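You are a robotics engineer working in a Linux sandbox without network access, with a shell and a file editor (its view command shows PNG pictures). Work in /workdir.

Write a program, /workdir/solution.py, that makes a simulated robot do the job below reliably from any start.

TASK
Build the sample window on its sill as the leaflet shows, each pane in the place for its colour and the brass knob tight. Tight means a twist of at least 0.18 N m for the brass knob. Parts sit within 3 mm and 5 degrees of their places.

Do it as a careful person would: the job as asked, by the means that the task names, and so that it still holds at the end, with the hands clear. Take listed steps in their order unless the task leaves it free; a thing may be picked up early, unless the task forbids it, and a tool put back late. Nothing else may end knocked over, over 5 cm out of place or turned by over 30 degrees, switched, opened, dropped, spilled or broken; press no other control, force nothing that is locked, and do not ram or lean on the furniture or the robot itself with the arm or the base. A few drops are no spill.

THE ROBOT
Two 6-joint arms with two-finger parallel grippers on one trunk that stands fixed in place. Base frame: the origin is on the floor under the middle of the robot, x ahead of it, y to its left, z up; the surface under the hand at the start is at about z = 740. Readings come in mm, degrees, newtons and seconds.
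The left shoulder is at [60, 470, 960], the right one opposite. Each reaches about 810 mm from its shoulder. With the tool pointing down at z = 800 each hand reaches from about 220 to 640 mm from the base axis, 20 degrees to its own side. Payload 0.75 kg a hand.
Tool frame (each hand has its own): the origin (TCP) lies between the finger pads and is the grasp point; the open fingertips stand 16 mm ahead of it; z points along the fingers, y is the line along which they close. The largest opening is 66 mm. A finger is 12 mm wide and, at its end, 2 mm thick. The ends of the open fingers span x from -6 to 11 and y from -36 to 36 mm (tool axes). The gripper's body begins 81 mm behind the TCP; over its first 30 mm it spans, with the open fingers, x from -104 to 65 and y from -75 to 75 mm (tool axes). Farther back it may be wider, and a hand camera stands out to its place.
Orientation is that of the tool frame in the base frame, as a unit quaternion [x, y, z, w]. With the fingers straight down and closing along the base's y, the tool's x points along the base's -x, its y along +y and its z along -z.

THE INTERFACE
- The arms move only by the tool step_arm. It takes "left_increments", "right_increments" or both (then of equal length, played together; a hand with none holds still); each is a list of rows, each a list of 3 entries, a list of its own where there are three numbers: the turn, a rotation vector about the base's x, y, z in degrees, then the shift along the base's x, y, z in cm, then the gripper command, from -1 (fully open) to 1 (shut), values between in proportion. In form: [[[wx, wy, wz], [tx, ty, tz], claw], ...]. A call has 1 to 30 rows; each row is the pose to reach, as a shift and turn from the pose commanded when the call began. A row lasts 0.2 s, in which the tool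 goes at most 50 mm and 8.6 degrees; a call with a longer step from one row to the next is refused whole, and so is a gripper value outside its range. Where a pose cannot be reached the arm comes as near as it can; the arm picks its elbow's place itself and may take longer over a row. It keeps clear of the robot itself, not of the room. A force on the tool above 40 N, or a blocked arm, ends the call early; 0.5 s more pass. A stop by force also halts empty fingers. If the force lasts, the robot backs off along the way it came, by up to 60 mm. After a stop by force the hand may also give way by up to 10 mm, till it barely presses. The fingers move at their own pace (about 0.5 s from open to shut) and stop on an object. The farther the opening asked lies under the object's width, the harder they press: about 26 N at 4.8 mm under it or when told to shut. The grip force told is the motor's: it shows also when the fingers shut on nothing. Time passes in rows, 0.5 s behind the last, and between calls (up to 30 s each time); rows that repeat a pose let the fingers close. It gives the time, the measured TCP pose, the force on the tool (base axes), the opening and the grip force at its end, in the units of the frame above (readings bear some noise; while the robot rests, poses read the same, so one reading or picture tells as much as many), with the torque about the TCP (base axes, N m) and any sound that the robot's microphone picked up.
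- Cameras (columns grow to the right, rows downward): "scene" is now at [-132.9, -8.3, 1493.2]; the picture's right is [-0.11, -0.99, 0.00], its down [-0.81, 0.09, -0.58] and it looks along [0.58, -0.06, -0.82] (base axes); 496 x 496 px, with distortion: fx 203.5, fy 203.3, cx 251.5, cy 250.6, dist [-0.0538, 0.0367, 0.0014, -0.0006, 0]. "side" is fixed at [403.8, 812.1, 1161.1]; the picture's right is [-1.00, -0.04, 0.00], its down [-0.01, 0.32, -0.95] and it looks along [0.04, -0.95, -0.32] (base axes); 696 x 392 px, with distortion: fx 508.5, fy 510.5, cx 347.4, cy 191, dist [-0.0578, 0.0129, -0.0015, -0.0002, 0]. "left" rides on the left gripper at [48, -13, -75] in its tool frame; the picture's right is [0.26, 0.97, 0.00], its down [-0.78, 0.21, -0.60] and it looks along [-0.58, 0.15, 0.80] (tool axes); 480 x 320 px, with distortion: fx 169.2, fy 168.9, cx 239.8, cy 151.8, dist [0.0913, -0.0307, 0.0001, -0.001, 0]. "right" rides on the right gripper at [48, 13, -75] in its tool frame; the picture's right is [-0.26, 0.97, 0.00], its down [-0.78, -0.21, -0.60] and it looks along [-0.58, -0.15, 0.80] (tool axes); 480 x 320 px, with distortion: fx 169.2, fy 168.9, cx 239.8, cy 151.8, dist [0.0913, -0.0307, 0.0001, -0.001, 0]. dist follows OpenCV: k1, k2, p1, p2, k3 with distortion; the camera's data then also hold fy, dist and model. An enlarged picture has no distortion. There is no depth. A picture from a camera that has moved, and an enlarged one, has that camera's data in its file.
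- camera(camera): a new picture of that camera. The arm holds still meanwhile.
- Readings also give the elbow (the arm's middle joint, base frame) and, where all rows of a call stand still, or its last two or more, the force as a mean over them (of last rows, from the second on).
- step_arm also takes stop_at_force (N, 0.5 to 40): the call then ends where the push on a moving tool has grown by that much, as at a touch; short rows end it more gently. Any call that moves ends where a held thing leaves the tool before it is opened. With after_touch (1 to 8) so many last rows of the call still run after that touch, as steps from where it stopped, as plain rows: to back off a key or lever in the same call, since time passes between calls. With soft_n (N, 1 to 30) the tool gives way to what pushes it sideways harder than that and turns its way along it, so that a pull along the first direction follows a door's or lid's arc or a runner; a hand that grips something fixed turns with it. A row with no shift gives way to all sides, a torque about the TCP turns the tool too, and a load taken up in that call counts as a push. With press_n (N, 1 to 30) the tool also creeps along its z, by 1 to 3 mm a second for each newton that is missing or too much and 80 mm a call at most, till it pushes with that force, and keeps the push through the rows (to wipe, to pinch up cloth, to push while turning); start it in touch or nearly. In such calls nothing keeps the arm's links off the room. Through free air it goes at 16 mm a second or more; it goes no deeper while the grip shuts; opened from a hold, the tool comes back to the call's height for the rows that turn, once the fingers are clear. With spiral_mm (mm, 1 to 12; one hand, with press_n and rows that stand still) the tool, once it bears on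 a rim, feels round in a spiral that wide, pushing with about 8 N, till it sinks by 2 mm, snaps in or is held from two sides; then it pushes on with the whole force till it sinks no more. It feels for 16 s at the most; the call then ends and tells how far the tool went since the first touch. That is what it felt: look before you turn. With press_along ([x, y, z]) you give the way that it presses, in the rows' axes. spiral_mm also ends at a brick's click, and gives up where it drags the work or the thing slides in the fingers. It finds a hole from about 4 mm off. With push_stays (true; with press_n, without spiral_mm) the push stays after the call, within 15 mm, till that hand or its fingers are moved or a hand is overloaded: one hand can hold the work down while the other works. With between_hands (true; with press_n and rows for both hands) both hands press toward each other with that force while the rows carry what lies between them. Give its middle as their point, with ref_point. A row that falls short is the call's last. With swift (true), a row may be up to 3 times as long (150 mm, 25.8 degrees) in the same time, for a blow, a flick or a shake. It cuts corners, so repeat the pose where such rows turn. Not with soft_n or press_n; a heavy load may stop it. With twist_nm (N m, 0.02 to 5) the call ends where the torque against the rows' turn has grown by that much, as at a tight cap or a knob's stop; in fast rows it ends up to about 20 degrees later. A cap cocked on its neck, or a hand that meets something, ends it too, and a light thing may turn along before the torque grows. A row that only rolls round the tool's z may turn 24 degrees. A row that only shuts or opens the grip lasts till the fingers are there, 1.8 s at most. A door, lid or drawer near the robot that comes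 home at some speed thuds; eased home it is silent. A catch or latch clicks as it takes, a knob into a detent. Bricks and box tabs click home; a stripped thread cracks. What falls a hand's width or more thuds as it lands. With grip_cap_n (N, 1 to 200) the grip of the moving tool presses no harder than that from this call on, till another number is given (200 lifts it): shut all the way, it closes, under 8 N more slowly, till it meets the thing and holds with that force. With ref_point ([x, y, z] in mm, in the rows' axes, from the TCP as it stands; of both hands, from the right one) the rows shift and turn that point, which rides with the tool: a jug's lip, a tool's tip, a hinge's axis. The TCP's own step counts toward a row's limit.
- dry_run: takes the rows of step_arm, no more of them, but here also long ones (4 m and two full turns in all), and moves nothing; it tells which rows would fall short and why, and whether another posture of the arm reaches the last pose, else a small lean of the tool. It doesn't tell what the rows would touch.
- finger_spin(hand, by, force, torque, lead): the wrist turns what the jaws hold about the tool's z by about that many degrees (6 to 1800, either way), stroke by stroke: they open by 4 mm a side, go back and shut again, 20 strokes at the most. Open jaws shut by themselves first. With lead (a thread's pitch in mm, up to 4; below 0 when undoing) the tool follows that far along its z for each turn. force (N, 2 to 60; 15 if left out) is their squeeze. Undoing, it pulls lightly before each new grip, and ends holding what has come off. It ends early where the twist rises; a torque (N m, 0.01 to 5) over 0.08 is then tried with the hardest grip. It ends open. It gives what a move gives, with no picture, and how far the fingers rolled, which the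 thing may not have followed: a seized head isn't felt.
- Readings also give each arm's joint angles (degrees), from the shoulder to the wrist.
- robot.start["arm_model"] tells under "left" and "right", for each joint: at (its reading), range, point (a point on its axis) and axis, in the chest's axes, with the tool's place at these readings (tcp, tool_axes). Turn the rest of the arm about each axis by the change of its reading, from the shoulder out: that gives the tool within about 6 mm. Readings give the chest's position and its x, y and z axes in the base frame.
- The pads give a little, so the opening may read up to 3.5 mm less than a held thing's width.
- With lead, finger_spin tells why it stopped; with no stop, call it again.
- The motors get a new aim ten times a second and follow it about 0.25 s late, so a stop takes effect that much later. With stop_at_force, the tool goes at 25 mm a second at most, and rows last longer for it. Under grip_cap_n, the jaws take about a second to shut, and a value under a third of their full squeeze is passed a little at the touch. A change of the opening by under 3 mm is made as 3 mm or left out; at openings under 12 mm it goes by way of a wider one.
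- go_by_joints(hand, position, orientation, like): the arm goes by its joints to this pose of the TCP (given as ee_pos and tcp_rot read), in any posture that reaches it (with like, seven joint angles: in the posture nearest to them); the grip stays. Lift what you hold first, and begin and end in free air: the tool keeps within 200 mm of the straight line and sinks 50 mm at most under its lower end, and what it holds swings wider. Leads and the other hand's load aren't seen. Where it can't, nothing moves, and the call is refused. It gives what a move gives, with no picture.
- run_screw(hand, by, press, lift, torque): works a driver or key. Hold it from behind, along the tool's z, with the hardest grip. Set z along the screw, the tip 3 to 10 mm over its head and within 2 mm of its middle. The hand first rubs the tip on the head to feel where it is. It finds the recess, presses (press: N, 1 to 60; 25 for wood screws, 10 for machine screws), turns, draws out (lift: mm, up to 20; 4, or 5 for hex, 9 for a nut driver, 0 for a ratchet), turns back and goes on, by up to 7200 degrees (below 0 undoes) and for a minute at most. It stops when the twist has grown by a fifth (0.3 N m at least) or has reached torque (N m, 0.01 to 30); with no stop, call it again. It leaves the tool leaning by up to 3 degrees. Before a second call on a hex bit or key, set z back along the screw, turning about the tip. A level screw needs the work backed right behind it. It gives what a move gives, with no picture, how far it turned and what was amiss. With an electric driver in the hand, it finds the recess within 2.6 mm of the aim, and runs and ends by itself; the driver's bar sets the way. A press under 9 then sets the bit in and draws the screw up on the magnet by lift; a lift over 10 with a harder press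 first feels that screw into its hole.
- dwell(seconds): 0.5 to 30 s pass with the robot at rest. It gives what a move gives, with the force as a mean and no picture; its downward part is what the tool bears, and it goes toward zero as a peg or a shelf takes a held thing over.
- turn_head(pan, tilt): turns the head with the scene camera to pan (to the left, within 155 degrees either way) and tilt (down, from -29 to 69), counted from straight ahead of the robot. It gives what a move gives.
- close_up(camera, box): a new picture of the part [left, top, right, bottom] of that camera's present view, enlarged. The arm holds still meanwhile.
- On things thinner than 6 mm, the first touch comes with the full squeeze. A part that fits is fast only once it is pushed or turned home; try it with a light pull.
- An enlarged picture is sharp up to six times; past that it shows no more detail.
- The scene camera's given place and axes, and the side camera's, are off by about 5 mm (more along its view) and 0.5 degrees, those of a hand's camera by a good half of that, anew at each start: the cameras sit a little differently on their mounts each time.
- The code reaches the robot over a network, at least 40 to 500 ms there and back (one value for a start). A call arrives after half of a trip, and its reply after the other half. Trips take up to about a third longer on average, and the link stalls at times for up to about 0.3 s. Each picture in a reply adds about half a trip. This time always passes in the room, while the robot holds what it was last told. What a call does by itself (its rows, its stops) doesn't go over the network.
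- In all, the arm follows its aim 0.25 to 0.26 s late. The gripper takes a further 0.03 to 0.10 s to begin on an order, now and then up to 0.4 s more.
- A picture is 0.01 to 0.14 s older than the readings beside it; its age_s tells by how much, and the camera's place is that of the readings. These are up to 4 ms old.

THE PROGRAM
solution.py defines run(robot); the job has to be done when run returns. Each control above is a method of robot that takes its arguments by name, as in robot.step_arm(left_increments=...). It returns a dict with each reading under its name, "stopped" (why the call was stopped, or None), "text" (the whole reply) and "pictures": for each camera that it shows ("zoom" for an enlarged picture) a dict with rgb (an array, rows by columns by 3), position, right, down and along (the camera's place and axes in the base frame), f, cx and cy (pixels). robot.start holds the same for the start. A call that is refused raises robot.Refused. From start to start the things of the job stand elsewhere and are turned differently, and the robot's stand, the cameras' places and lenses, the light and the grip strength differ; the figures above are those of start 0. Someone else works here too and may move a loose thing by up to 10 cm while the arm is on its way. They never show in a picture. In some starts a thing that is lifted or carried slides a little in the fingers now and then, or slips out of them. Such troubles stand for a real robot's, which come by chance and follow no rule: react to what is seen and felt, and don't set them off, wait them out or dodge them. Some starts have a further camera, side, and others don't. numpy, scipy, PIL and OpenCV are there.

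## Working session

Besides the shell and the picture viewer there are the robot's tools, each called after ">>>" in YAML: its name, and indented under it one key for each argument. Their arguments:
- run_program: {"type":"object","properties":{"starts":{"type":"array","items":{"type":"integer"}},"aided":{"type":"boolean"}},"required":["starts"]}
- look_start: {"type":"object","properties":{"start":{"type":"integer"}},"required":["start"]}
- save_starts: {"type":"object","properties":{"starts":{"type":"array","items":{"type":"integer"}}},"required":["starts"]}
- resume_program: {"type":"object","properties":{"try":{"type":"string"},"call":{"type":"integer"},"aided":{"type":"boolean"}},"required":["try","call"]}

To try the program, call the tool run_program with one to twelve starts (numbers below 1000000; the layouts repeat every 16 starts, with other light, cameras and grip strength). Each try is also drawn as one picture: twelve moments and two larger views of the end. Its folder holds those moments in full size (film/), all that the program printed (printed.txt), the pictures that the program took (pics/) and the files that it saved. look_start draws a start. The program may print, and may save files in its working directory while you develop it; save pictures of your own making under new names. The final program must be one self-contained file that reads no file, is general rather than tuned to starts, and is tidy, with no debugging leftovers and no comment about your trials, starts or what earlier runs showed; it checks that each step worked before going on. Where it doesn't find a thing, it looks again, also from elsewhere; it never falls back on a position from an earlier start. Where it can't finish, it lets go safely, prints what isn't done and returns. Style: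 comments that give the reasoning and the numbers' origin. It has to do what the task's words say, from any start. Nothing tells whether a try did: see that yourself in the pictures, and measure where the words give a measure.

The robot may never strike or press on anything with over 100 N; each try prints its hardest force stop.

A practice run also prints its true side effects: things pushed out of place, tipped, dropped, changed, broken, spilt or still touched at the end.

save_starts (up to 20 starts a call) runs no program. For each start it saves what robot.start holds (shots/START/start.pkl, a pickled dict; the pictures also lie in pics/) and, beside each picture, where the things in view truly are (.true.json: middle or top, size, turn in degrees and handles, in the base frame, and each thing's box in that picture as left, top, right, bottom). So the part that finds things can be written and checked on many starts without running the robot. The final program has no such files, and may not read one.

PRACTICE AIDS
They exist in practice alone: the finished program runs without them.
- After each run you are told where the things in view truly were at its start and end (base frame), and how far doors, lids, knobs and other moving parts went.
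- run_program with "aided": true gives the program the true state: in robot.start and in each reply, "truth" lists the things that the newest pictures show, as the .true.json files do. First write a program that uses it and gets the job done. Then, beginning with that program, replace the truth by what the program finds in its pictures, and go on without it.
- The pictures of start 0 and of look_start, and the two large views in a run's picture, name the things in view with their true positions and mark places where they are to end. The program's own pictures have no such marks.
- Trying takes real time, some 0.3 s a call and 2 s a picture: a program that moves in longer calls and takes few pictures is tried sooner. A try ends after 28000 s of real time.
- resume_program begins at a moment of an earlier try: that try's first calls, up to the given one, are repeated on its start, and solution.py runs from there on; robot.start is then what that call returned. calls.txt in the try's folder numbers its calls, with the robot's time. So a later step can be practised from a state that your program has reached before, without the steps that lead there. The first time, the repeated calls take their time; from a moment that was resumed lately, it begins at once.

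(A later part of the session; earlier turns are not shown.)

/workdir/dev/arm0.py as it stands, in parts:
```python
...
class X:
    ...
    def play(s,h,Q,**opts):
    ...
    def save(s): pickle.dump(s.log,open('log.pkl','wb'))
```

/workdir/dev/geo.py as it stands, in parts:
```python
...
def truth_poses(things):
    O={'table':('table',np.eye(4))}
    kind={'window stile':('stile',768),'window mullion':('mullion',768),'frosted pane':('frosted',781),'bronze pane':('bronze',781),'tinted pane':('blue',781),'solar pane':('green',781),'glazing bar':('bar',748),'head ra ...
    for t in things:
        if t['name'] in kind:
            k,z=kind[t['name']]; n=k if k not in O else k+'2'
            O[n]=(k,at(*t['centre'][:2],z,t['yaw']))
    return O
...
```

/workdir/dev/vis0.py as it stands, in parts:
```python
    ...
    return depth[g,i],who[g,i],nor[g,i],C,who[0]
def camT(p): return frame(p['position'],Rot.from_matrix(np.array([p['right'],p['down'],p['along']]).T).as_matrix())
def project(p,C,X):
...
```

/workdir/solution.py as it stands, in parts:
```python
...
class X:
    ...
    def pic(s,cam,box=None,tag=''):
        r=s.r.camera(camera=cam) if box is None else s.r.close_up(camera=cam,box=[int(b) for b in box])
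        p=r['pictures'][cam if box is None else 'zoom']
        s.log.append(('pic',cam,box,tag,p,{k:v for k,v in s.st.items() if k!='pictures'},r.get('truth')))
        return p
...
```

```bash
mkdir -p /workdir/src; cd /workdir; cat > src/a_base.py <<'E'
"""Builds the sample window: posts, lower panes, bars, upper panes, head rail, knob.

The parts fit within about half a millimetre, but the arms are soft and lie degrees away from
their readings. So one filter estimates the errors of arms and cameras together with the pose of
every part, from the parts' edges in close-ups, and each move is aimed through that estimate.
Lengths are mm and angles radians unless a name or comment says degrees.
"""
import itertools

import cv2
import numpy as np
from scipy import ndimage
from scipy.spatial import ConvexHull
from scipy.spatial.transform import Rotation

# ---------------------------------------------------------------- rigid motions

DEG = np.pi / 180


def norm(v, axis=None):
    return np.linalg.norm(v, axis=axis)


def unit(v):
    return np.asarray(v, float) / norm(v)


def frame(place=(0, 0, 0), axes=None):
    pose = np.eye(4)
    pose[:3, 3] = place
    if axes is not None:
        pose[:3, :3] = axes
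    return pose


def turn(axis, angle):
    pose = np.eye(4)
    i, j = {'x': (1, 2), 'y': (2, 0), 'z': (0, 1)}[axis]
    pose[i, i] = pose[j, j] = np.cos(angle)
    pose[j, i] = np.sin(angle)
    pose[i, j] = -pose[j, i]
    return pose


def inv(pose):
    return frame(-pose[:3, :3].T @ pose[:3, 3], pose[:3, :3].T)


def apply(pose, points):
    return np.asarray(points, float) @ pose[:3, :3].T + pose[:3, 3]


def raised(pose, height):
    return frame((0, 0, height)) @ pose


def backed(pose, distance):
    return pose @ frame((0, 0, -distance))


def nudge(step):
    """The pose for a shift and a rotation vector."""
    return frame(step[:3], cv2.Rodrigues(np.array(step[3:], float))[0])


def gap(a, b):
    """Shift and rotation vector from pose a to pose b, in a's axes."""
    d = inv(a) @ b
    return np.r_[d[:3, 3], Rotation.from_matrix(d[:3, :3]).as_rotvec()]


def adjoint(pose):
    """Maps a small motion in the pose's own axes to the same motion about the base origin."""
    out = np.zeros((6, 6))
    out[:3, :3] = out[3:, 3:] = pose[:3, :3]
    out[:3, 3:] = np.cross(pose[:3, 3], pose[:3, :3].T).T
    return out


def spread(shift, degrees):
    """Six standard deviations from a shift and an angle, each one number or three."""
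    return np.r_[np.ones(3) * shift, np.ones(3) * degrees * DEG]


# ---------------------------------------------------------------- the arms' kinematics

# Link lengths and ranges are those of robot.start["arm_model"]; its third joint is fixed.
SIDES = {'left': 1, 'right': -1}
OTHER = {'left': 'right', 'right': 'left'}
UPPER_ARM, FOREARM, HAND = (59.55, 0, 300), 300, 199.74
LOWEST = np.radians([-175, -104, 2, -175, -105, -175])
HIGHEST = np.radians([175, 70, 178, 175, 126, 175])
JOINT_AXES = 'zyyzyz'
JOINT_STEPS = [frame(p) for p in ((0, 0, 0), (0, 0, 0), UPPER_ARM, (0, 0, FOREARM), (0, 0, 0), (0, 0, 0))]
TOOL_STEP = frame((0, 0, HAND))


def shoulder(hand):
    return np.array([60, 470 * SIDES[hand], 960.])


def chain(hand, q):
    """The frames behind each of the six joints, then the tool's."""
    pose, frames = frame(shoulder(hand)), []
    for step, axis, angle in zip(JOINT_STEPS, JOINT_AXES, q):
        pose = pose @ step @ turn(axis, angle)
        frames.append(pose)
    return frames + [pose @ TOOL_STEP]


def forward(hand, q):
    return chain(hand, q)[-1]


def inverse(hand, pose):
    """Joint angles for a tool pose (elbow up, wrist not flipped), or None if it is too far."""
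    wrist = pose[:3, 3] - HAND * pose[:3, 2] - shoulder(hand)
    upper, skew = norm(UPPER_ARM), np.arctan2(UPPER_ARM[0], UPPER_ARM[2])
    cosine = (wrist @ wrist - upper ** 2 - FOREARM ** 2) / (2 * upper * FOREARM)
    if abs(cosine) > 1:
        return None
    bend, waist = np.arccos(cosine), np.arctan2(wrist[1], wrist[0])
    lift = (np.arctan2(np.hypot(*wrist[:2]), wrist[2]) - skew
            - np.arctan2(FOREARM * np.sin(bend), upper + FOREARM * cosine))
    r = (turn('z', waist) @ turn('y', lift + bend + skew)).T @ pose
    return np.array([waist, lift, bend + skew, np.arctan2(r[1, 2], r[0, 2]),
                     np.arccos(np.clip(r[2, 2], -1, 1)), np.arctan2(r[2, 1], -r[2, 0])])


def joint_room(q):
    """Angle left to the nearest end of a range, the stretched elbow or the straight wrist."""
    if q is None:
        return -1
    return min((q - LOWEST).min(), (HIGHEST - q).min(), q[2] - 18 * DEG, q[4] - 8 * DEG)


def pointing(place, heading, tilt):
    """A tool pose that leans by tilt from straight down toward the heading."""
    return frame(place) @ turn('z', heading) @ turn('y', np.pi - tilt)


E
cat > src/b_shapes.py <<'E'
# ---------------------------------------------------------------- shapes

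TABLE = 740
# Rough colours under even light; only the steps between neighbouring colours are compared.
COLOURS = {'table': (105, 103, 105), 'wood': (160, 110, 68), 'white': (215, 207, 203),
           'dark': (42, 42, 45), 'hole': (70, 45, 28), 'brass': (190, 150, 60),
           'robot': (45, 43, 43), 'finger': (40, 38, 38), 'unknown': (120, 115, 105),
           'bronze': (120, 65, 40), 'green': (50, 140, 70), 'frosted': (205, 200, 205),
           'blue': (50, 85, 180)}
OPACITY = {'bronze': .5, 'green': .5, 'frosted': .75, 'blue': .55}


class Solid:
    """A convex piece of one material, with its face planes and edges."""

    def __init__(self, corners, stuff):
        self.corners, self.stuff = np.array(corners, float), stuff
        hull = ConvexHull(self.corners)
        _, first = np.unique(np.round(hull.equations, 4) + 0., axis=0, return_index=True)
        self.planes = hull.equations[np.sort(first)]
        on = (np.abs(self.corners @ self.planes[:, :3].T + self.planes[:, 3]) < 1e-3).astype(int)
        self.edges = np.argwhere(np.triu(on @ on.T >= 2, 1))
        low, high = self.corners.min(0), self.corners.max(0)
        self.middle, self.half = (low + high) / 2, (high - low) / 2


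def box(xs, ys, zs, stuff):
    return Solid(list(itertools.product(xs, ys, zs)), stuff)


def loft(sections, stuff):
    """A solid through rectangles, each given as (x range, y range, z)."""
    return Solid([(x, y, z) for xs, ys, z in sections for x in xs for y in ys], stuff)


def lathe(x, profile, stuff, sides=16):
    """A round solid about the vertical through x, from (radius, z) pairs."""
    mean = 2 / (1 + np.cos(np.pi / sides))
    return Solid([(x + mean * r * np.cos(a), mean * r * np.sin(a), z)
                  for r, z in profile for a in np.arange(sides) * 2 * np.pi / sides], stuff)


def pm(size, middle=0):
    return middle - size, middle + size


# The parts' sizes were measured in close-ups. In every part x runs along the window's width,
# y through it and z up; a post's origin is its shoulder, the sill's and the blocks' their top.
PITCH, POST, TENON, GROOVE = 124, 147, 22, 3.15
DOWEL, STUD = 14, 30


def post(core, top):
    return [box(pm(13), (GROOVE, 12), (0, POST), 'white'), box(pm(13), (-12, -GROOVE), (0, POST), 'white'),
            box(core, pm(GROOVE), (0, POST), 'white'), top,
            loft([(pm(6), pm(7.5), 0), (pm(6), pm(7.5), 2 - TENON), (pm(4), pm(5.5), -TENON)], 'wood')]


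SHAPES = {
    'sill': [box(pm(170), pm(50), (-30, -27), 'dark'), box(pm(165), pm(45), (-27, 0), 'wood'),
             box(pm(PITCH), pm(GROOVE), (-1, .02), 'hole')]
    + [box(pm(6.5, x), pm(8), (-1, .02), 'hole') for x in (-PITCH, 0, PITCH)],
    'post block': [box(pm(40), pm(105), (-28, 0), 'wood')],
    'pane block': [box(pm(65), pm(100), (-20, 0), 'wood')]
    + [box(pm(58), pm(3, y), (-1, .02), 'hole') for y in (-75, -25, 25, 75)],
    'stile': post((-13, 6), lathe(0, [(4, POST), (4, POST + DOWEL - 2.7), (2.3, POST + DOWEL)], 'wood')),
    'mullion': post(pm(6), lathe(0, [(3, POST), (3, POST + STUD)], 'brass')),
    'bar': [box(pm(48.3), (3, 10), pm(8), 'white'), box(pm(48.3), (-10, -3), pm(8), 'white'),
            box(pm(48.3), pm(3), pm(4.5), 'white'),
            box((48.3, 55.5), pm(2.5), pm(4.5), 'wood'), box((-55.5, -48.3), pm(2.5), pm(4.5), 'wood')],
    'rail': [box(pm(145), pm(14), pm(9), 'white')]
    + [lathe(x, [(r, 8), (r, 9.02)], 'hole', 8) for x, r in ((-PITCH, 4.45), (0, 3.6), (PITCH, 4.45))],
    'knob': [lathe(0, [(10, 0), (10, 7.5)], 'brass'), lathe(0, [(13.7, 7.5), (13.7, 21.6), (10.8, 23.5)], 'brass')],
}
for tint in OPACITY:
    SHAPES[tint] = [loft([(pm(53), pm(2.5), -36), (pm(55.5), pm(2.5), -33.5),
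                          (pm(55.5), pm(2.5), 33.5), (pm(53), pm(2.5), 36)], tint)]
TABLE_TOP = box((200, 900), pm(750), (700, TABLE), 'table')
DECK = box((-300, 160), pm(700), (700, 900), 'robot')

# The gripper in its tool frame, measured in pictures of it; a finger's y counts from its pad.
FINGER_TIP = [((-4.2, 5.85), (-.3, 1.1), 16), ((-18.5, 14), (3.6, 19.4), -25)]
FINGER_ROOT = [((-20, 15), (3.6, 20), -25), ((-28, 26), (4, 26), -36), ((-26, 22), (5, 27), -48),
               ((-20, 20), (7, 27), -72)]
FINGER_BOXES = [((-6, 7), (0, 3.5), (11, 16)), ((-8.5, 8.5), (0, 6.5), (4, 11)), ((-12, 10.5), (0, 11), (-6, 4)),
                ((-16, 13), (2, 16), (-16, -6)), ((-20, 16), (3, 20), (-26, -16)),
                ((-28, 27), (4, 27), (-48, -26)), ((-21, 21), (6, 27), (-72, -48))]
HAND_BODY = [box((-35, 28), pm(76), (-95, -69), 'robot'), box((-40, 25), pm(26), (-135, -95), 'robot'),
             box(pm(35), pm(35), (-225, -135), 'robot'), box((-112, -35), pm(26), (-137, -87), 'robot')]
LENS_BOX = {hand: box((25, 68), pm(16, -15 * side), (-98, -70), 'robot') for hand, side in SIDES.items()}
ARM_LINKS = {1: box((-30, 80), pm(32), (0, 320), 'robot'), 2: box(pm(32), pm(32), (-30, FOREARM), 'robot')}
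FINGER_SOLIDS = [loft(FINGER_TIP, 'finger'), loft(FINGER_ROOT, 'robot')]
FINGER_BLOCKS = [box(*b, 'robot') for b in FINGER_BOXES]


def fingers(tool, opening, solids):
    """(pose, solid) of both fingers; the second is the mirror image of the first."""
    pad = frame((0, opening / 2, 0))
    return [(pose, s) for pose in (tool @ pad, tool @ np.diag([1., -1, 1, 1]) @ pad) for s in solids]


class Boxes:
    """Oriented boxes, for clearance tests."""

    def __init__(self, middle, axes, half):
        self.middle, self.axes, self.half = middle, axes, half

    @classmethod
    def of(cls, pieces):
        pieces = [(pose, s) for pose, s in pieces if s.stuff != 'hole']
        return cls(np.array([apply(pose, s.middle) for pose, s in pieces]).reshape(-1, 3),
                   np.array([pose[:3, :3] for pose, _ in pieces]).reshape(-1, 3, 3),
                   np.array([s.half for _, s in pieces]).reshape(-1, 3))

    def at(self, pose):
        return Boxes(apply(pose, self.middle), pose[:3, :3] @ self.axes, self.half)

    def __add__(self, other):
        return Boxes(*(np.concatenate([getattr(self, k), getattr(other, k)]) for k in ('middle', 'axes', 'half')))

    def clearance(self, other, enough=40):
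        """A lower bound of the distance (separating axes), negative if they overlap."""
        offset = other.middle[None] - self.middle[:, None]
        outside = np.abs(np.einsum('abi,bij->abj', offset, other.axes)) - other.half
        i, j = np.nonzero(norm(np.maximum(outside, 0), 2) - norm(self.half, 1)[:, None] < enough)
        if not len(i):
            return enough
        a, b = self.axes[i].transpose(0, 2, 1), other.axes[j].transpose(0, 2, 1)
        u, v = a[:, :, None], b[:, None]
        across = (u[..., [1, 2, 0]] * v[..., [2, 0, 1]] - u[..., [2, 0, 1]] * v[..., [1, 2, 0]]).reshape(-1, 9, 3)
        ways = np.concatenate([a, b, across / np.maximum(norm(across, 2), 1e-3)[..., None]], 1)
        apart = (np.abs(ways @ offset[i, j][..., None]) - np.abs(ways @ self.axes[i]) @ self.half[i][..., None]
                 - np.abs(ways @ other.axes[j]) @ other.half[j][..., None])
        return min(enough, apart.max(1).min())


E
cat > src/c_edges.py <<'E'
# ---------------------------------------------------------------- edges in pictures

def camera_pose(picture):
    axes = np.array([picture['right'], picture['down'], picture['along']]).T
    return frame(picture['position'], Rotation.from_matrix(axes).as_matrix())


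def project(picture, camera, points):
    seen = apply(inv(camera), points)
    return seen[..., :2] / np.maximum(seen[..., 2:], 1e-3) * picture['f'] + [picture['cx'], picture['cy']]


def rays(picture, camera, pixels):
    flat = (pixels - [picture['cx'], picture['cy']]) / picture['f']
    ways = np.c_[flat, np.ones(len(flat))] @ camera[:3, :3].T
    return ways / norm(ways, 1)[:, None]


def cast(scene, eye, ways):
    """Traces rays through (name, pose, solid) pieces.

    Gives depth, piece and normal of the first hit, the colour seen, and the first opaque piece.
    """
    count = len(ways)
    depth, piece, normal = np.full((2, count), np.inf), np.full((2, count), -1), np.zeros((2, count, 3))
    for k, (_, pose, solid) in enumerate(scene):
        centre = apply(pose, solid.middle) - eye
        near = np.flatnonzero(centre @ centre - (ways @ centre) ** 2 < solid.half @ solid.half)
        if not len(near):
            continue
        faces = solid.planes[:, :3] @ pose[:3, :3].T
        slant = ways[near] @ faces.T
        slant[np.abs(slant) < 1e-12] = 1e-12
        along = -(solid.planes[:, 3] + faces @ (eye - pose[:3, 3])) / slant
        entries = np.where(slant < 0, along, -np.inf)
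        entry, layer = entries.max(1), int(solid.stuff in OPACITY)
        hit = (entry < np.where(slant > 0, along, np.inf).min(1)) & (entry > 0) & (entry < depth[layer, near])
        i = near[hit]
        depth[layer, i], piece[layer, i], normal[layer, i] = entry[hit], k, faces[entries.argmax(1)[hit]]
    glass = depth[1] < depth[0]
    colours = np.array([COLOURS[s.stuff] for _, _, s in scene] + [COLOURS['unknown']], float)
    cover = (np.array([OPACITY.get(s.stuff, 1) for _, _, s in scene] + [0])[piece[1]] * glass)[:, None]
    colour = colours[piece[0]] * (.74 + .26 * normal[0, :, 2:]) * (1 - cover) + .85 * cover * colours[piece[1]]
    first = glass.astype(int), np.arange(count)
    return depth[first], piece[first], normal[first], colour, piece[0]


def edge_points(picture, camera, scene, names, spacing=7):
    """Points on the named things' edges, spacing pixels apart: place, direction, piece, edge."""
    size, found = np.array(picture['rgb'].shape[1::-1]), [np.zeros((0, 8))]
    for k, (name, pose, solid) in enumerate(scene):
        if name not in names:
            continue
        corners = apply(pose, solid.corners)
        depth, pixels = apply(inv(camera), corners)[:, 2], project(picture, camera, corners)
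        if depth.max() < 10 or depth.min() > 10 and ((pixels.max(0) < 0) | (pixels.min(0) > size)).any():
            continue
        for e, (a, b) in enumerate(solid.edges):
            length = norm(pixels[a] - pixels[b])
            if length < 2.5:
                continue
            n = int(np.clip(length / spacing, 1, 300))
            t = (np.arange(n) + .5) / n
            if min(depth[a], depth[b]) > 10:
                t = t * depth[a] / (t * depth[a] + (1 - t) * depth[b])
            line = corners[b] - corners[a]
            found.append(np.c_[corners[a] + t[:, None] * line, np.tile([*unit(line), k, e], (n, 1))])
    found = np.vstack(found)
    pixels = project(picture, camera, found[:, :3])
    ahead = apply(inv(camera), found[:, :3])[:, 2] > 15
    return found[ahead & (pixels > 5).all(1) & (pixels < size - 6).all(1)]


def visible_edges(picture, camera, scene, names):
    """Those edge points that should show, with their pixel, normal and expected colour step."""
    found = edge_points(picture, camera, scene, names)
    points, own, eye = found[:, :3], found[:, 6].astype(int), camera[:3, 3]
    pixels = project(picture, camera, points)
    along = project(picture, camera, points + .1 * found[:, 3:6]) - pixels
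    across = along[:, ::-1] * [1, -1] / (norm(along, 1)[:, None] + 1e-12)
    # Four rays across each point tell what lies on both sides, and whether that is wide enough.
    probes = np.vstack([pixels + k * across for k in (-2.5, -.3, .3, 2.5)])
    depth, piece, normal, colour, behind = (a.reshape(4, len(points), *a.shape[1:])
                                            for a in cast(scene, eye, rays(picture, camera, probes)))
    distance = norm(points - eye, 1)
    close = .5 + 6 * distance / picture['f']
    labels = {}
    surface = np.array([labels.setdefault((n, s.stuff), len(labels)) for n, _, s in scene] + [-1])[piece]
    stuffs = np.array([s.stuff for _, _, s in scene] + ['unknown'])
    facing = (normal[:-1] * normal[1:]).sum(2)
    same = surface[1] == surface[2]
    jump = np.abs(np.minimum(depth[1], 1e5) - np.minimum(depth[2], 1e5)) > 2 * close
    shows = (((piece[1:3] == own) & (np.abs(depth[1:3] - distance) < close)).any(0)
             & (depth[1:3].min(0) > distance - close) & (surface[0] == surface[1]) & (surface[2] == surface[3])
             & (~same | ((facing[1] < .75) | jump) & (facing[0] > .9) & (facing[2] > .9) & (stuffs[own] != 'finger'))
             & ~(stuffs[piece] == 'robot').any(0))
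    edges = dict(point=points, pixel=pixels, across=across, piece=own, line=own * 1000 + found[:, 7],
                 step=np.log(colour[3] / colour[0]), vague=(stuffs[behind] == 'unknown').any(0))
    return {k: v[shows] for k, v in edges.items()}


# Log colour as brightness, red against blue, and green against both.
OPPONENTS = np.array([[1, 1, 1], [1.5, 0, -1.5], [-1, 2, -1]]).T / 3


def edge_matches(picture, edges, doubt, keep=5):
    """The likeliest picture edges across each point (doubt: pixels): offsets and weights."""
    reach = int(np.clip(3 * doubt.max() + 2, 5, 70))
    steps = np.arange(-reach - 3, reach + 4.)
    line = edges['pixel'][:, None] + steps[:, None] * edges['across'][:, None]
    along, image, profile = edges['across'][:, None, ::-1] * [1, -1], picture['rgb'].astype(np.float32), 0
    for k in range(-2, 3):
        at = (line + k * along).astype(np.float32)
        profile += cv2.remap(image, at[..., 0], at[..., 1], cv2.INTER_LINEAR, borderMode=cv2.BORDER_REPLICATE) / 5
    slope = norm(profile[:, 3:-1] - profile[:, 1:-3], 2)
    before, here, after = slope[:, :-2], slope[:, 1:-1], slope[:, 2:]
    offset = steps[3:-3] + .5 * (before - after) / np.minimum(before - 2 * here + after, -1e-6)
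    log = np.log(profile + 6)
    step = (log[:, 5:-1] + log[:, 6:] - log[:, 1:-5] - log[:, :-6]) / 2 @ OPPONENTS
    expected = (edges['step'] @ OPPONENTS)[:, None]
    # Shading changes brightness much more than hue; an unknown background leaves both open.
    width = ([.25, .06, .04] + [.25, .35, .35] * np.abs(expected) + edges['vague'][:, None, None] * [.6, .4, .3])
    contrast = norm(step * [1, 2, 2], 2)
    weight = ((here > before) & (here >= after)) * np.exp(-.5 * (((step - expected) / width) ** 2).sum(2))
    weight *= contrast ** 2 / (contrast ** 2 + .08 ** 2) * here ** 2 / (here ** 2 + 8 ** 2)
    best = np.argsort(-weight * np.exp(-.5 * (steps[3:-3] / (2 * doubt[:, None] + 3)) ** 2), 1)[:, :keep]
    return np.take_along_axis(offset, best, 1), np.take_along_axis(weight, best, 1)


def edge_slopes(picture, camera, edges):
    """How far each point moves across its edge (pixels) per small motion about the base origin."""
    seen, across = apply(inv(camera), edges['point']), edges['across']
    push = np.c_[across, -(across * seen[:, :2]).sum(1) / seen[:, 2]] * picture['f'] / seen[:, 2:] @ camera[:3, :3].T
    return np.c_[push, np.cross(edges['point'], push)]


class EdgeFit:
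    """Robust fit of a state with unit prior to edge points that each have several matches."""
    STRAY = .03  # weight of the guess that none of a point's matches is its edge

    def __init__(self, slopes, offsets, weights, share, noise, prior):
        self.slopes, self.offsets, self.weights = slopes, offsets, weights
        self.share, self.noise, self.prior = share, noise, prior

    def likeness(self, moved, width, rows=slice(None)):
        return self.weights[rows] * np.exp(-.5 * ((moved[..., None] - self.offsets[rows]) / width[:, None]) ** 2)

    def merit(self, moved, width, rows=slice(None)):
        return (self.share[rows] * np.log1p(self.likeness(moved, width, rows).sum(-1) / self.STRAY)).sum(-1)

    def value(self, state):
        return self.merit(self.slopes @ state, 1.5 * self.noise) - .5 * norm(state - self.prior) ** 2

    def settle(self, state, blurs):
        """Reweighted least squares from coarse to fine: state, information, matched share."""
        for blur in blurs:
            width = np.hypot(self.noise, blur)
            trust = self.likeness(self.slopes @ state, width)
            trust /= trust.sum(1, keepdims=True) + self.STRAY
            gain = self.share / width ** 2
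            information = np.eye(len(state)) + (self.slopes.T * gain * trust.sum(1)) @ self.slopes
            state = np.linalg.solve(information, self.prior + self.slopes.T @ (gain * (trust * self.offsets).sum(1)))
        return state, information, trust.sum(1)

    def solve(self, groups, rng):
        """Settles from where it stands, then from random starts within each group of directions."""
        best = self.settle(np.zeros(len(self.prior)), (2, 1.4, 1, .5, 0, 0))
        for ways in groups:
            slopes = self.slopes @ ways
            doubt = norm(slopes, 1)
            rows = rng.permutation(np.flatnonzero(doubt > 1.5))[:250]
            if len(rows) < 5:
                continue
            start, tries = best[0], rng.normal(size=(1200, ways.shape[1])) * rng.uniform(.3, 1.5, (1200, 1))
            merits = self.merit(self.slopes[rows] @ start + tries @ slopes[rows].T,
                                np.hypot(self.noise, .25 * doubt)[rows], rows) - .5 * (tries ** 2).sum(1)
            for k in np.argsort(-merits)[:5]:
                found = self.settle(start + ways @ tries[k], [b * doubt for b in (.25, .18, .12, .07, .04, .02, 0, 0)])
                if self.value(found[0]) > self.value(best[0]):
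                    best = found
        return best


E
cat > src/d_world.py <<'E'
# ---------------------------------------------------------------- the estimate of robot and parts

# Errors of one arm and their size before any picture: where it stands, its joints' zeros, their
# give under gravity, their play (which changes with each move), and its camera's seat.
ARM_ERRORS = {'base': spread(4, .5), 'zero': np.full(6, 1.5 * DEG), 'flex': np.full(6, .4 * DEG),
              'play': np.full(6, .08 * DEG), 'mount': spread(3, .4)}
PARTS = {'sill': 'sill', 'post block': 'post block', 'pane block': 'pane block', 'mullion': 'mullion',
         'near stile': 'stile', 'far stile': 'stile', 'first bar': 'bar', 'second bar': 'bar',
         'rail': 'rail', 'knob': 'knob', **{tint: tint for tint in OPACITY}}


class World:
    """A Kalman filter over the robot's errors and the parts' poses.

    A part's pose is kept relative to its carrier: the table (None), a hand or another part.
    """

    def __init__(self):
        sizes = {'scene': spread(4, .5)}
        sizes.update({(hand, k): v for hand in SIDES for k, v in ARM_ERRORS.items()})
        self.errors = {key: np.zeros(6) for key in sizes}
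        sizes.update({name: spread(1, 1) for name in PARTS})
        self.slot = {key: slice(6 * i, 6 * i + 6) for i, key in enumerate(sizes)}
        self.cov = np.diag(np.concatenate(list(sizes.values())) ** 2)
        self.carrier, self.relative = {}, {}
        self.joints, self.opening, self.mount, self.scene_camera = {}, {}, {}, None
        self.furniture = [('table', np.eye(4), TABLE_TOP), ('deck', np.eye(4), DECK)]
        self.rng = np.random.default_rng(0)

    def bent_chain(self, hand, q):
        """The arm's true frames at these readings, the joints' motions and gravity's levers."""
        frames = chain(hand, q)
        axes = np.array([f[:3, 'xyz'.index(a)] for f, a in zip(frames, JOINT_AXES)])
        pivots = np.array([f[:3, 3] for f in frames[:6]])
        levers = np.cross(axes, backed(frames[6], HAND / 2)[:3, 3] - pivots)[:, 2] / 500
        e = {k: self.errors[hand, k] for k in ARM_ERRORS}
        stand = frame(shoulder(hand)) @ nudge(e['base']) @ frame(-shoulder(hand))
        frames = [stand @ f for f in chain(hand, q + e['zero'] + e['play'] + e['flex'] * levers)]
        return frames, np.c_[np.cross(pivots, axes), axes].T, levers

    def locate(self, name, joints=None):
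        """Pose of a hand or part, and its motion about the base origin per change of the state."""
        if name is None:
            return np.eye(4), np.zeros((6, len(self.cov)))
        if name in SIDES:
            frames, motions, levers = self.bent_chain(name, (joints or self.joints)[name])
            slopes = np.zeros((6, len(self.cov)))
            slopes[:, self.slot[name, 'base']] = adjoint(frame(shoulder(name)))
            slopes[:, self.slot[name, 'zero']] = slopes[:, self.slot[name, 'play']] = motions
            slopes[:, self.slot[name, 'flex']] = motions * levers
            return frames[6], slopes
        pose, slopes = self.locate(self.carrier[name], joints)
        pose = pose @ self.relative[name]
        slopes[:, self.slot[name]] += adjoint(pose)
        return pose, slopes

    def camera(self, camera, joints=None):
        if camera == 'scene':
            key, (pose, slopes) = 'scene', self.locate(None)
            pose = self.scene_camera
        else:
            key, (pose, slopes) = (camera, 'mount'), self.locate(camera, joints)
            pose = pose @ self.mount[camera]
        pose = pose @ nudge(self.errors[key])
        slopes[:, self.slot[key]] += adjoint(pose)
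        return pose, slopes

    def pose(self, name):
        return self.locate(name)[0]

    def doubt(self, name, against):
        """Standard deviations of a part's pose relative to another, in its own axes."""
        pose, slopes = self.locate(name)
        slopes = adjoint(inv(pose)) @ (slopes - self.locate(against)[1])
        return np.sqrt(np.diag(slopes @ self.cov @ slopes.T))

    def readings_for(self, hand, pose):
        """The joint readings at which the tool truly has this pose, or None."""
        q = inverse(hand, pose)
        for _ in range(4):
            if q is None:
                break
            q = inverse(hand, pose @ inv(self.bent_chain(hand, q)[0][6]) @ forward(hand, q))
        return q

    def put(self, name, carrier, relative, sizes):
        """Starts a part's estimate afresh."""
        self.carrier[name], self.relative[name] = carrier, relative
        self.cov[self.slot[name]] = self.cov[:, self.slot[name]] = 0
        self.loosen(name, sizes)

    def forget(self, name):
        self.carrier.pop(name, None)
        self.relative.pop(name, None)

    def loosen(self, name, sizes):
        self.cov[self.slot[name], self.slot[name]] += np.diag(np.square(sizes))

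    def hand_to(self, name, carrier):
        """Changes a part's carrier and keeps what is known of its pose."""
        (pose, slopes), (base, base_slopes) = self.locate(name), self.locate(carrier)
        change = np.eye(len(self.cov))
        change[self.slot[name]] = adjoint(inv(pose)) @ (slopes - base_slopes)
        self.cov = change @ self.cov @ change.T
        self.carrier[name], self.relative[name] = carrier, inv(base) @ pose
        self.loosen(name, spread(.02, .01))

    def moved(self, hand, q):
        """Takes new joint readings; the farther the arm went, the less is known of its play."""
        if hand in self.joints:
            kept, slot = np.exp(-np.abs(q - self.joints[hand]).max() / (30 * DEG)), self.slot[hand, 'play']
            self.errors[hand, 'play'] *= kept
            self.cov[slot] *= kept
            self.cov[:, slot] *= kept
            self.cov[slot, slot] += np.diag(ARM_ERRORS['play'] ** 2 * (1 - kept ** 2))
        self.joints[hand] = q

    def held(self, hand):
        return next((name for name, carrier in self.carrier.items() if carrier == hand), None)

    def pieces(self, names, joints=None):
        poses = {name: self.locate(name, joints)[0] for name in names}
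        return [(name, pose, s) for name, pose in poses.items() for s in SHAPES[PARTS[name]]]

    def scene(self, picture):
        """All that a picture may show, as (name, pose, solid)."""
        scene = self.furniture + self.pieces(self.carrier, picture['joints'])
        for hand in SIDES:
            frames = self.bent_chain(hand, picture['joints'][hand])[0]
            own = hand == picture['camera']
            scene += [(hand if own and s.stuff == 'finger' else 'robot', pose, s)
                      for pose, s in fingers(frames[6], picture['opening'][hand], FINGER_SOLIDS)]
            if not own:
                scene += [('robot', frames[6], s) for s in HAND_BODY + [LENS_BOX[hand]]]
                scene += [('robot', frames[k], s) for k, s in ARM_LINKS.items()]
        return scene

    def measure(self, picture, names, root):
        """One picture's edge points as rows of the fit; root spans the present doubt."""
        camera, camera_slopes = self.camera(picture['camera'], picture['joints'])
        scene = self.scene(picture)
        edges = visible_edges(picture, camera, scene, names)
        if not len(edges['point']):
            return None
        owners, push = np.array([name for name, _, _ in scene])[edges['piece']], edge_slopes(picture, camera, edges)
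        slopes = -push @ camera_slopes
        for name in set(owners):
            slopes[owners == name] += push[owners == name] @ self.locate(name, picture['joints'])[1]
        # Points of one line share its error; the shapes themselves are good to some 0.15 mm.
        _, line, count = np.unique(edges['line'], return_inverse=True, return_counts=True)
        noise = np.hypot(.6, np.where(owners == picture['camera'], .6, .15) * norm(push[:, :3], 1))
        return (slopes, *edge_matches(picture, edges, norm(slopes @ root, 1)), count[line] ** -.5, noise, owners)

    def absorb(self, pictures, names=None):
        """Fits the state to the pictures. Gives, per part, its edge points and the share matched."""
        names = set(self.carrier) | set(SIDES) if names is None else set(names)
        root = np.linalg.cholesky(self.cov)
        unroot, total, doubt = np.linalg.inv(root), np.zeros(len(root)), root
        groups = [np.linalg.qr((self.camera(c)[1] @ root).T)[0] for c in sorted({p['camera'] for p in pictures})]
        groups += [np.linalg.qr(unroot[:, self.slot[name]])[0] for name in self.carrier if name in names]
        for attempt in range(6):
            rows = [r for r in (self.measure(p, names, doubt) for p in pictures) if r]
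            if not rows:
                return {}
            slopes, offsets, weights, share, noise, owners = (np.concatenate(c) for c in zip(*rows))
            fit = EdgeFit(slopes @ root, offsets, weights, share, noise, -total)
            step, information, matched = fit.solve(groups if attempt == 0 else [], self.rng)
            total += step
            change = root @ step
            for key in self.errors:
                self.errors[key] = self.errors[key] + change[self.slot[key]]
            for name in self.relative:
                self.relative[name] = self.relative[name] @ nudge(change[self.slot[name]])
            doubt = root @ np.linalg.cholesky(np.linalg.inv(information))
            if np.percentile(np.abs(fit.slopes @ step), 98) < 1.5:
                break
        self.cov = doubt @ doubt.T
        return {name: ((owners == name).sum(), matched[owners == name].mean()) for name in map(str, set(owners))}


E
python3 - <<'E'
import json,glob
for s in range(16):
    T={}
    for f in sorted(glob.glob(f'/workdir/shots/{s}/pics/*.true.json')):
        for t in json.load(open(f))['things']: T[(t['name'],tuple(t['centre']))]=t
    print(s,'; '.join(f"{k[0].split()[-1] if 'block' not in k[0] else k[0]} {k[1][0]:.0f},{k[1][1]:.0f},{t['yaw']:.0f}" for k,t in sorted(T.items()) if 'pane' not in k[0] and 'stile' not in k[0] and 'mullion' not in k[0] or 'block' in k[0]))
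E
```

```text
0 knob 412,176,57; bar 336,-92,-134; bar 359,83,-92; rail 427,-16,-96; pane block 538,-294,-88; post block 577,264,-80; sill 525,-10,-90
1 knob 287,2,103; bar 294,-259,122; bar 340,367,-174; rail 381,-78,-86; leaflet 763,43,-84; pane block 529,-334,-90; post block 419,223,-96; sill 475,-60,-90
2 knob 307,211,-129; bar 247,-49,95; bar 248,105,88; rail 339,7,-84; leaflet 711,24,-95; pane block 443,-257,-93; post block 476,344,-97; sill 475,40,-90
3 knob 400,-264,-63; bar 299,-149,-97; bar 365,-93,-94; rail 418,-72,-90; pane block 511,-403,-66; post block 583,254,-60; sill 525,-60,-90
4 knob 538,20,44; bar 315,415,-7; bar 362,-162,180; rail 300,27,-93; leaflet 712,-64,-78; pane block 416,-285,-89; post block 427,298,-82; sill 425,40,-90
5 knob 359,-22,170; bar 346,-315,36; bar 386,156,-84; rail 420,-93,-85; pane block 543,-409,-123; sill 525,-60,-90
6 knob 551,77,95; bar 229,68,78; bar 322,-133,23; rail 311,98,-94; leaflet 722,168,-102; pane block 374,-254,-90; post block 395,352,-72; sill 425,90,-90
7 knob 573,4,-34; bar 282,-97,-77; bar 582,-158,-100; rail 361,-74,92; post block 503,176,-73; sill 475,-110,-90
8 knob 677,-184,49; bar 380,-116,-102; bar 401,106,87; rail 457,-20,-94; post block 487,247,-104; sill 575,-60,-90
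9 knob 392,-370,35; bar 438,-549,-83; bar 629,-88,98; rail 410,-112,-99; pane block 600,-453,-67; post block 436,206,-103
10 knob 544,-69,-143; bar 272,-196,-2; bar 581,205,-51; rail 302,-6,-86; leaflet 720,-94,-91; pane block 418,-357,-83; post block 327,303,-67; level 640,-580,-2; sill 425,-10,-90
11 knob 636,255,148; bar 314,232,114; bar 400,-129,0; rail 416,110,-98; post block 406,405,-93; sill 525,90,-90
12 knob 393,-22,153; bar 395,82,143; bar 397,-151,24; rail 480,85,-92
13 knob 326,410,152; bar 234,22,-116; bar 559,-126,40; rail 312,104,94; pane block 399,-296,-65; post block 503,328,-93; sill 425,40,-90
14 knob 228,-188,-137; bar 310,-134,-87; bar 570,310,-128; rail 306,116,-92; pane block 469,-211,-116; post block 326,369,-73; sill 425,90,-90
15 knob 392,-44,14; bar 387,123,-123; bar 402,-252,-72; rail 464,-103,91; pane block 626,-323,-80; post block 583,312,-74; sill 575,-10,-90
```

```bash
cd /workdir; cat > src/e_rig.py <<'E'
# ---------------------------------------------------------------- moving and looking

# Each joint stops this far short of its aim (dry friction), and gravity holds it this far off;
# both were read from slow sweeps. The sag is learnt further from every free move.
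FRICTION = np.radians([.17, 1.25, .35, .2, .3, .2])
SAG = np.radians([0, -1.1, -.2, 0, 0, 0])
FULL_OPENING = 66


class Setback(Exception):
    """A step did not work out; the job looks again and takes it anew."""


def between(a, b, share):
    """The pose that share of the way from a to b."""
    return a @ nudge(gap(a, b) * share)


class Rig:
    """The robot's controls, in terms of true poses."""

    def __init__(self, robot):
        self.robot, self.world = robot, World()
        self.aim, self.sag = {}, {hand: SAG.copy() for hand in SIDES}
        self.claw = {hand: -1. for hand in SIDES}
        self.lenses = robot.start['pictures']
        self.read(robot.start)
        for hand in SIDES:
            self.aim[hand] = self.world.joints[hand]
            self.world.mount[hand] = inv(forward(hand, self.aim[hand])) @ camera_pose(self.lenses[hand])
        self.world.scene_camera = camera_pose(self.lenses['scene'])

    def read(self, reply):
        self.reply = reply
        for hand in SIDES:
            axes = Rotation.from_quat(reply[hand + '_tcp_rot']).as_matrix()
            self.take_pose(hand, frame(reply[hand + '_ee_pos'], axes))
            self.world.opening[hand] = reply[hand + '_grip_width']

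    def take_pose(self, hand, pose):
        q = inverse(hand, pose)
        if q is not None:
            self.world.moved(hand, q)

    def play(self, hand, aims, **options):
        """Sends joint aims as rows. False if the robot cut them short."""
        steps = [self.aim[hand]]
        for aim in aims:
            step = gap(forward(hand, steps[-1]), forward(hand, aim))
            count = int(max(norm(step[:3]) / 45, norm(step[3:]) / (7.5 * DEG))) + 1
            steps += list(np.linspace(steps[-1], aim, count + 1)[1:])
        for first in range(1, len(steps), 30):
            start, rows = forward(hand, self.aim[hand]), []
            for aim in steps[first:first + 30]:
                pose = forward(hand, aim)
                swing = Rotation.from_matrix(pose[:3, :3] @ start[:3, :3].T).as_rotvec(degrees=True)
                rows.append([swing.tolist(), ((pose - start)[:3, 3] / 10).tolist(), self.claw[hand]])
            self.read(self.robot.step_arm(**{hand + '_increments': rows}, **options))
            self.aim[hand] = aim
            if self.reply['stopped'] or 'now the measured' in self.reply['text']:
                self.aim[hand] = self.world.joints[hand]
                return False
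        return True

    def glide(self, hand, path, free=True, **options):
        """Follows joint readings, each aim leading by its friction; ends with no joint strained."""
        aims, last, drive = [], self.world.joints[hand], np.zeros(6)
        for q in path:
            drive = np.clip(drive + (q - last) / (.08 * DEG), -1, 1)
            aims.append(q + self.sag[hand] + FRICTION * drive)
            last = q
        done = self.play(hand, aims + aims[-1:] * 2 + [last + self.sag[hand]], **options)
        if done and free:
            self.sag[hand] += .5 * (np.abs(drive) > .9) * np.clip(last - self.world.joints[hand], -DEG, DEG)
        return done

    def travel(self, hand, corners):
        """Goes through joint readings at up to 30 mm and 6 degrees a row, easing in and out."""
        path = []
        for a, b in zip([self.world.joints[hand]] + corners, corners):
            poses = [forward(hand, q) for q in np.linspace(a, b, 9)]
            steps = np.array([gap(p, q) for p, q in zip(poses, poses[1:])])
            count = int(8 * max(norm(steps[:, :3], 1).max() / 30, norm(steps[:, 3:], 1).max() / (6 * DEG))) + 2
            t = np.arange(1, count + 1) / count
            path += list(a + (b - a) * (t - np.sin(2 * np.pi * t) / (4 * np.pi))[:, None])
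        if not self.glide(hand, path):
            raise Setback(f'the {hand} arm was stopped on its way')

    def slide(self, hand, target, step=8, free=True, start=None, **options):
        """Moves the tool along a straight line to a true pose, step mm a row."""
        start = self.world.pose(hand) if start is None else start
        way = gap(start, target)
        count = int(max(norm(way[:3]) / step, norm(way[3:]) / (step * .4 * DEG))) + 1
        path = [self.world.readings_for(hand, between(start, target, k / count)) for k in range(1, count + 1)]
        if min(map(joint_room, path)) < -2 * DEG:
            raise Setback(f'the {hand} arm cannot reach there')
        return self.glide(hand, path, free, **options)

    def grip(self, hand, opening, rows=4, **options):
        self.claw[hand] = float(np.clip(1 - 2 * opening / FULL_OPENING, -1, 1))
        self.play(hand, [self.aim[hand]] * rows, **options)

    def jump(self, hand, pose):
        """Goes by joints to a pose as read; after that the commanded pose is known exactly."""
        q, sign = inverse(hand, pose), -SIDES[hand]
        like = np.insert(np.degrees(q) * [sign, 1, 1, sign, 1, sign], 2, 0)
        self.read(self.robot.go_by_joints(hand=hand, position=pose[:3, 3].tolist(), like=like.tolist(),
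                                          orientation=Rotation.from_matrix(pose[:3, :3]).as_quat().tolist()))
        self.aim[hand] = q

    def pixels(self, camera, points):
        """Where points fall in the camera's own, distorted picture, and which of them it shows."""
        lens = self.lenses[camera]
        seen = apply(inv(self.world.camera(camera)[0]), points)
        flat = seen[:, :2] / np.maximum(seen[:, 2:], 1)
        r2 = np.minimum((flat ** 2).sum(1, keepdims=True), 2.5)
        k1, k2 = lens.get('dist', (0, 0))[:2]
        pixels = flat * (1 + k1 * r2 + k2 * r2 ** 2) * lens['f'] + [lens['cx'], lens['cy']]
        return pixels, (seen[:, 2] > 10) & (pixels > 0).all(1) & (pixels < lens['rgb'].shape[1::-1]).all(1)

    def shoot(self, camera, points=None, margin=0):
        """A close-up of some points and margin mm round them (None if out of view), or of all."""
        size = np.array(self.lenses[camera]['rgb'].shape[1::-1])
        low, high = np.zeros(2), size
        if points is not None:
            shifts = np.vstack([np.zeros(3), np.eye(3), -np.eye(3)]) * margin
            pixels, shown = self.pixels(camera, (np.reshape(points, (-1, 1, 3)) + shifts).reshape(-1, 3))
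            if not shown.any():
                return None
            low, high = pixels[shown].min(0), pixels[shown].max(0)
        span = size * np.clip(((high - low) / size).max(), 1 / 6, 1)  # sharp up to six times
        corner = np.clip((low + high - span) / 2, 0, size - span)
        reply = self.robot.close_up(camera=camera, box=np.round(np.r_[corner, corner + span]).astype(int).tolist())
        picture = dict(reply['pictures']['zoom'], camera=camera)
        if camera in SIDES:
            self.take_pose(camera, camera_pose(picture) @ inv(self.world.mount[camera]))
        return dict(picture, joints=dict(self.world.joints), opening=dict(self.world.opening))

    def look(self, *views, names=None):
        """Takes close-ups, each given as shoot's arguments, and fits the estimate to them."""
        pictures = [p for p in (self.shoot(*view) for view in views) if p]
        return self.world.absorb(pictures, names) if pictures else {}


E
cat > dev/devtools.py <<'E'
# ---- development only
import pickle, copy, time, os
np.set_printoptions(precision=2, suppress=True, linewidth=200)
class Tap:
    def __init__(s, robot):
        s._r = robot; s.start = robot.start; s.Refused = robot.Refused; s.calls = []; s.n = 0
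    def __getattr__(s, k):
        f = getattr(s._r, k)
        def call(**a):
            r = f(**a); s.n += 1
            s.calls.append((k, a, {x: v for x, v in r.items() if x != 'pictures'}))
            extra = [x for x in r.get('text', '').split('\n') if x and not x.startswith(('left_', 'right_', 'clock', 'chest', 'head pan', 'left joints allow', 'right joints allow'))] if k not in ('close_up', 'camera') else []
            if extra or r.get('stopped'): print('   #%d' % s.n, k, r.get('stopped'), extra)
            return r
        return call
LOOKS = []
def overlay(world, p, scale=1):
    cam = world.camera(p['camera'], p['joints'])[0]; sc = world.scene(p)
    im = cv2.resize(p['rgb'], None, fx=scale, fy=scale, interpolation=cv2.INTER_CUBIC).copy()
    e = visible_edges(p, cam, sc, set(world.carrier) | set(SIDES))
    for u in e['pixel']: cv2.circle(im, tuple(np.round(((u + .5) * scale - .5) * 8).astype(int).tolist()), 6, (255, 0, 0), -1, cv2.LINE_AA, 3)
    return im
_absorb = World.absorb
TAP = [None]
def absorb(self, pictures, names=None):
    before = copy.deepcopy({k: v for k, v in self.__dict__.items() if k != 'furniture'}); t = time.process_time()
    out = _absorb(self, pictures, names)
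    t = time.process_time() - t
    if TAP[0] is not None:
        n = len(LOOKS); LOOKS.append(dict(before=before, pictures=pictures, names=names, call=TAP[0].n, out=out))
        print('  look %d (#%d) %.1fs' % (n, TAP[0].n, t), ' '.join(p['camera'][0] for p in pictures), ', '.join('%s %d %.2f' % (k, *v) for k, v in sorted(out.items())))
        ims = [overlay(self, p) for p in pictures]; H = max(i.shape[0] for i in ims)
        cv2.imwrite('look%03d.jpg' % n, np.hstack([np.pad(i, ((0, H - i.shape[0]), (0, 4), (0, 0))) for i in ims])[..., ::-1], [1, 88])
    return out
World.absorb = absorb
def dump(tap, extra=None):
    pickle.dump(dict(calls=tap.calls, looks=LOOKS, start=tap.start, extra=extra), open('log.pkl', 'wb'))
def at(x, y, z, yaw): return frame((x, y, z)) @ turn('z', yaw * DEG)
def from_truth(world, things):
    kind = {'window mullion': ('mullion', 768), 'frosted pane': ('frosted', 781), 'bronze pane': ('bronze', 781), 'tinted pane': ('blue', 781), 'solar pane': ('green', 781), 'head rail': ('rail', 749), 'brass knob': ('knob', 740), 'post block': ('post block', 768), 'window sill': ('sill', 770), 'pane block': ('pane block', 760)}
    stiles = ['near stile', 'far stile']; bars = ['first bar', 'second bar']
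    for t in sorted(things, key=lambda t: t['centre'][0]):
        if t['name'] == 'window stile': n, z = stiles.pop(0), 768
        elif t['name'] == 'glazing bar': n, z = bars.pop(0), 748
        elif t['name'] in kind: n, z = kind[t['name']]
        else: continue
        world.put(n, None, at(*t['centre'][:2], z, t['yaw']), spread((3, 3, .5), (.2, .2, 2)))
E
cat > dev/build.sh <<'E'
#!/bin/bash
# usage: build.sh tail-file...
cd /workdir; cat src/[a-y]_*.py "$@" > solution.py; python3 -m py_compile solution.py && wc -l solution.py
E
chmod +x dev/build.sh
cat > dev/t_survey.py <<'E'
def run(robot):
    tap = Tap(robot); rig = Rig(tap); w = rig.world; pics = []
    for hand in SIDES:
        up = raised(forward(hand, rig.aim[hand]), max(0, 1090 - forward(hand, rig.aim[hand])[2, 3]))
        rig.play(hand, [inverse(hand, up)])
    for hand in SIDES:
        rig.jump(hand, pointing((330, 470 * SIDES[hand], 1100), 0, 0))
    r = tap.turn_head(pan=0, tilt=48); rig.read(r); print(r['pictures'].keys() if 'pictures' in r else None)
    p = tap.camera(camera='scene')['pictures']['scene']; w.scene_camera = camera_pose(p); pics.append(p)
    print({k: v for k, v in p.items() if k != 'rgb'})
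    for y in (380, 0, -380):
        pics.append(rig.shoot('scene', [(x, y + dy, z) for x, z in ((200, TABLE), (740, TABLE), (680, 950)) for dy in (-220, 220)]))
    pics.append(rig.shoot('scene', [(x, y, z) for x, z in ((650, TABLE), (850, 1010)) for y in (-300, 300)]))
    for hand in SIDES:
        pics.append(rig.shoot(hand))
        pics.append(rig.shoot(hand, apply(w.pose(hand), [(0, 45, 0), (0, -45, 0)]), 20))
        rig.grip(hand, 20)
        pics.append(rig.shoot(hand, apply(w.pose(hand), [(0, 20, 0), (0, -20, 0)]), 20))
    dump(tap, pics)
    print('\n' * 3000)
E
dev/build.sh dev/devtools.py dev/t_survey.py
```

```text
852 solution.py
```

>>> run_program:
  starts: [16,17]

```text
start 16: the program ran to its end; ended at 12 s after 18 calls; force stops 0; side effects: none; picture: runs/007_start16/film.png
truly, at the start (base frame, mm): window stile middle [646.0, 276.0, 837.0], turned -80.0 degrees; window mullion middle [577.0, 264.0, 845.0], turned -80.0 degrees; window stile middle [508.0, 252.0, 837.0], turned 100.0 degrees; frosted pane middle [563.0, -293.0, 781.0], turned -88.0 degrees; bronze pane middle [463.0, -296.0, 781.0], turned -88.0 degrees; tinted pane middle [613.0, -291.0, 781.0], turned -88.0 degrees; solar pane middle [513.0, -294.0, 781.0], turned -88.0 degrees; glazing bar middle [359.0, 83.0, 748.0], turned -92.0 degrees; glazing bar middle [336.0, -92.0, 748.0], turned -134.0 degrees; head rail middle [427.0, -16.0, 749.0], turned -96.0 degrees; brass knob middle [412.0, 176.0, 752.0], turned 57.0 degrees; window sill middle [525.0, -10.0, 755.0], turned -90.0 degrees; pane block middle [538.0, -294.0, 750.0], turned -88.0 degrees
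truly, at the end (base frame, mm): window stile middle [646.0, 276.0, 837.0], turned -80.0 degrees; window mullion middle [577.0, 264.0, 845.0], turned -80.0 degrees; window stile middle [508.0, 252.0, 837.0], turned 100.0 degrees; frosted pane middle [563.0, -293.0, 781.0], turned -88.0 degrees; bronze pane middle [463.0, -296.0, 781.0], turned -88.0 degrees; tinted pane middle [613.0, -291.0, 781.0], turned -88.0 degrees; solar pane middle [513.0, -294.0, 781.0], turned -88.0 degrees; glazing bar middle [359.0, 83.0, 748.0], turned -92.0 degrees; glazing bar middle [336.0, -92.0, 748.0], turned -134.0 degrees; head rail middle [427.0, -16.0, 749.0], turned -96.0 degrees; brass knob middle [412.0, 176.0, 752.0], turned 57.0 degrees; pane block middle [538.0, -294.0, 750.0], turned -88.0 degrees

start 17: the program ran to its end; ended at 14 s after 18 calls; force stops 0; side effects: none; picture: runs/007_start17/film.png
truly, at the start (base frame, mm): window stile middle [489.0, 216.0, 837.0], turned -96.0 degrees; window mullion middle [419.0, 223.0, 845.0], turned -96.0 degrees; window stile middle [350.0, 230.0, 837.0], turned 84.0 degrees; frosted pane middle [554.0, -334.0, 781.0], turned -90.0 degrees; bronze pane middle [454.0, -334.0, 781.0], turned -90.0 degrees; tinted pane middle [604.0, -333.0, 781.0], turned -90.0 degrees; solar pane middle [504.0, -334.0, 781.0], turned -90.0 degrees; glazing bar middle [340.0, 367.0, 748.0], turned -174.0 degrees; glazing bar middle [294.0, -259.0, 748.0], turned 122.0 degrees; head rail middle [381.0, -78.0, 749.0], turned -86.0 degrees; brass knob middle [287.0, 2.0, 752.0], turned 103.0 degrees; post block middle [419.0, 223.0, 754.0], turned -96.0 degrees; window sill middle [475.0, -60.0, 755.0], turned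 -90.0 degrees; pane block middle [529.0, -334.0, 750.0], turned -90.0 degrees
truly, at the end (base frame, mm): window stile middle [489.0, 216.0, 837.0], turned -96.0 degrees; window mullion middle [419.0, 223.0, 845.0], turned -96.0 degrees; window stile middle [350.0, 230.0, 837.0], turned 84.0 degrees; frosted pane middle [554.0, -334.0, 781.0], turned -90.0 degrees; bronze pane middle [454.0, -334.0, 781.0], turned -90.0 degrees; tinted pane middle [604.0, -333.0, 781.0], turned -90.0 degrees; solar pane middle [504.0, -334.0, 781.0], turned -90.0 degrees; glazing bar middle [340.0, 367.0, 748.0], turned -174.0 degrees; glazing bar middle [294.0, -259.0, 748.0], turned 122.0 degrees; head rail middle [381.0, -78.0, 749.0], turned -86.0 degrees; brass knob middle [287.0, 2.0, 752.0], turned 103.0 degrees; pane block middle [529.0, -334.0, 750.0], turned -90.0 degrees; post block middle [419.0, 223.0, 754.0], turned -96.0 degrees
```

```bash
cd /workdir; head -20 runs/007_start16/printed.txt; cat > dev/lib.py <<'E'
import glob,sys
exec(''.join(open(f).read() for f in sorted(glob.glob('/workdir/src/[a-y]_*.py'))+['/workdir/dev/devtools.py']))
from PIL import Image
def grid(ims,cols,out):
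    H=max(i.shape[0] for i in ims); W=max(i.shape[1] for i in ims)
    ims=[np.pad(i,((0,H-i.shape[0]),(0,W-i.shape[1]),(0,0))) for i in ims]; ims+=[ims[0]*0]*(-len(ims)%cols)
    Image.fromarray(np.vstack([np.hstack(ims[i:i+cols]) for i in range(0,len(ims),cols)])).save(out)
E
cat > /tmp/a.py <<'E'
exec(open('/workdir/dev/lib.py').read())
L=pickle.load(open('runs/007_start17/log.pkl','rb'))
grid([p['rgb'] for p in L['extra']],4,'/tmp/a.png')
E
python3 /tmp/a.py
```

```text
dict_keys([])
{'position': array([-125.9,   -0. , 1502.1]), 'right': array([ 0., -1.,  0.]), 'down': array([-0.74, -0.  , -0.67]), 'along': array([ 0.67,  0.  , -0.74]), 'f': 245.7, 'cx': 251.5, 'cy': 250.6, 'fy': 245.5, 'dist': array([-0.05,  0.04,  0.  , -0.  ,  0.  ]), 'model': 'radial', 'age_s': 0.015}
```

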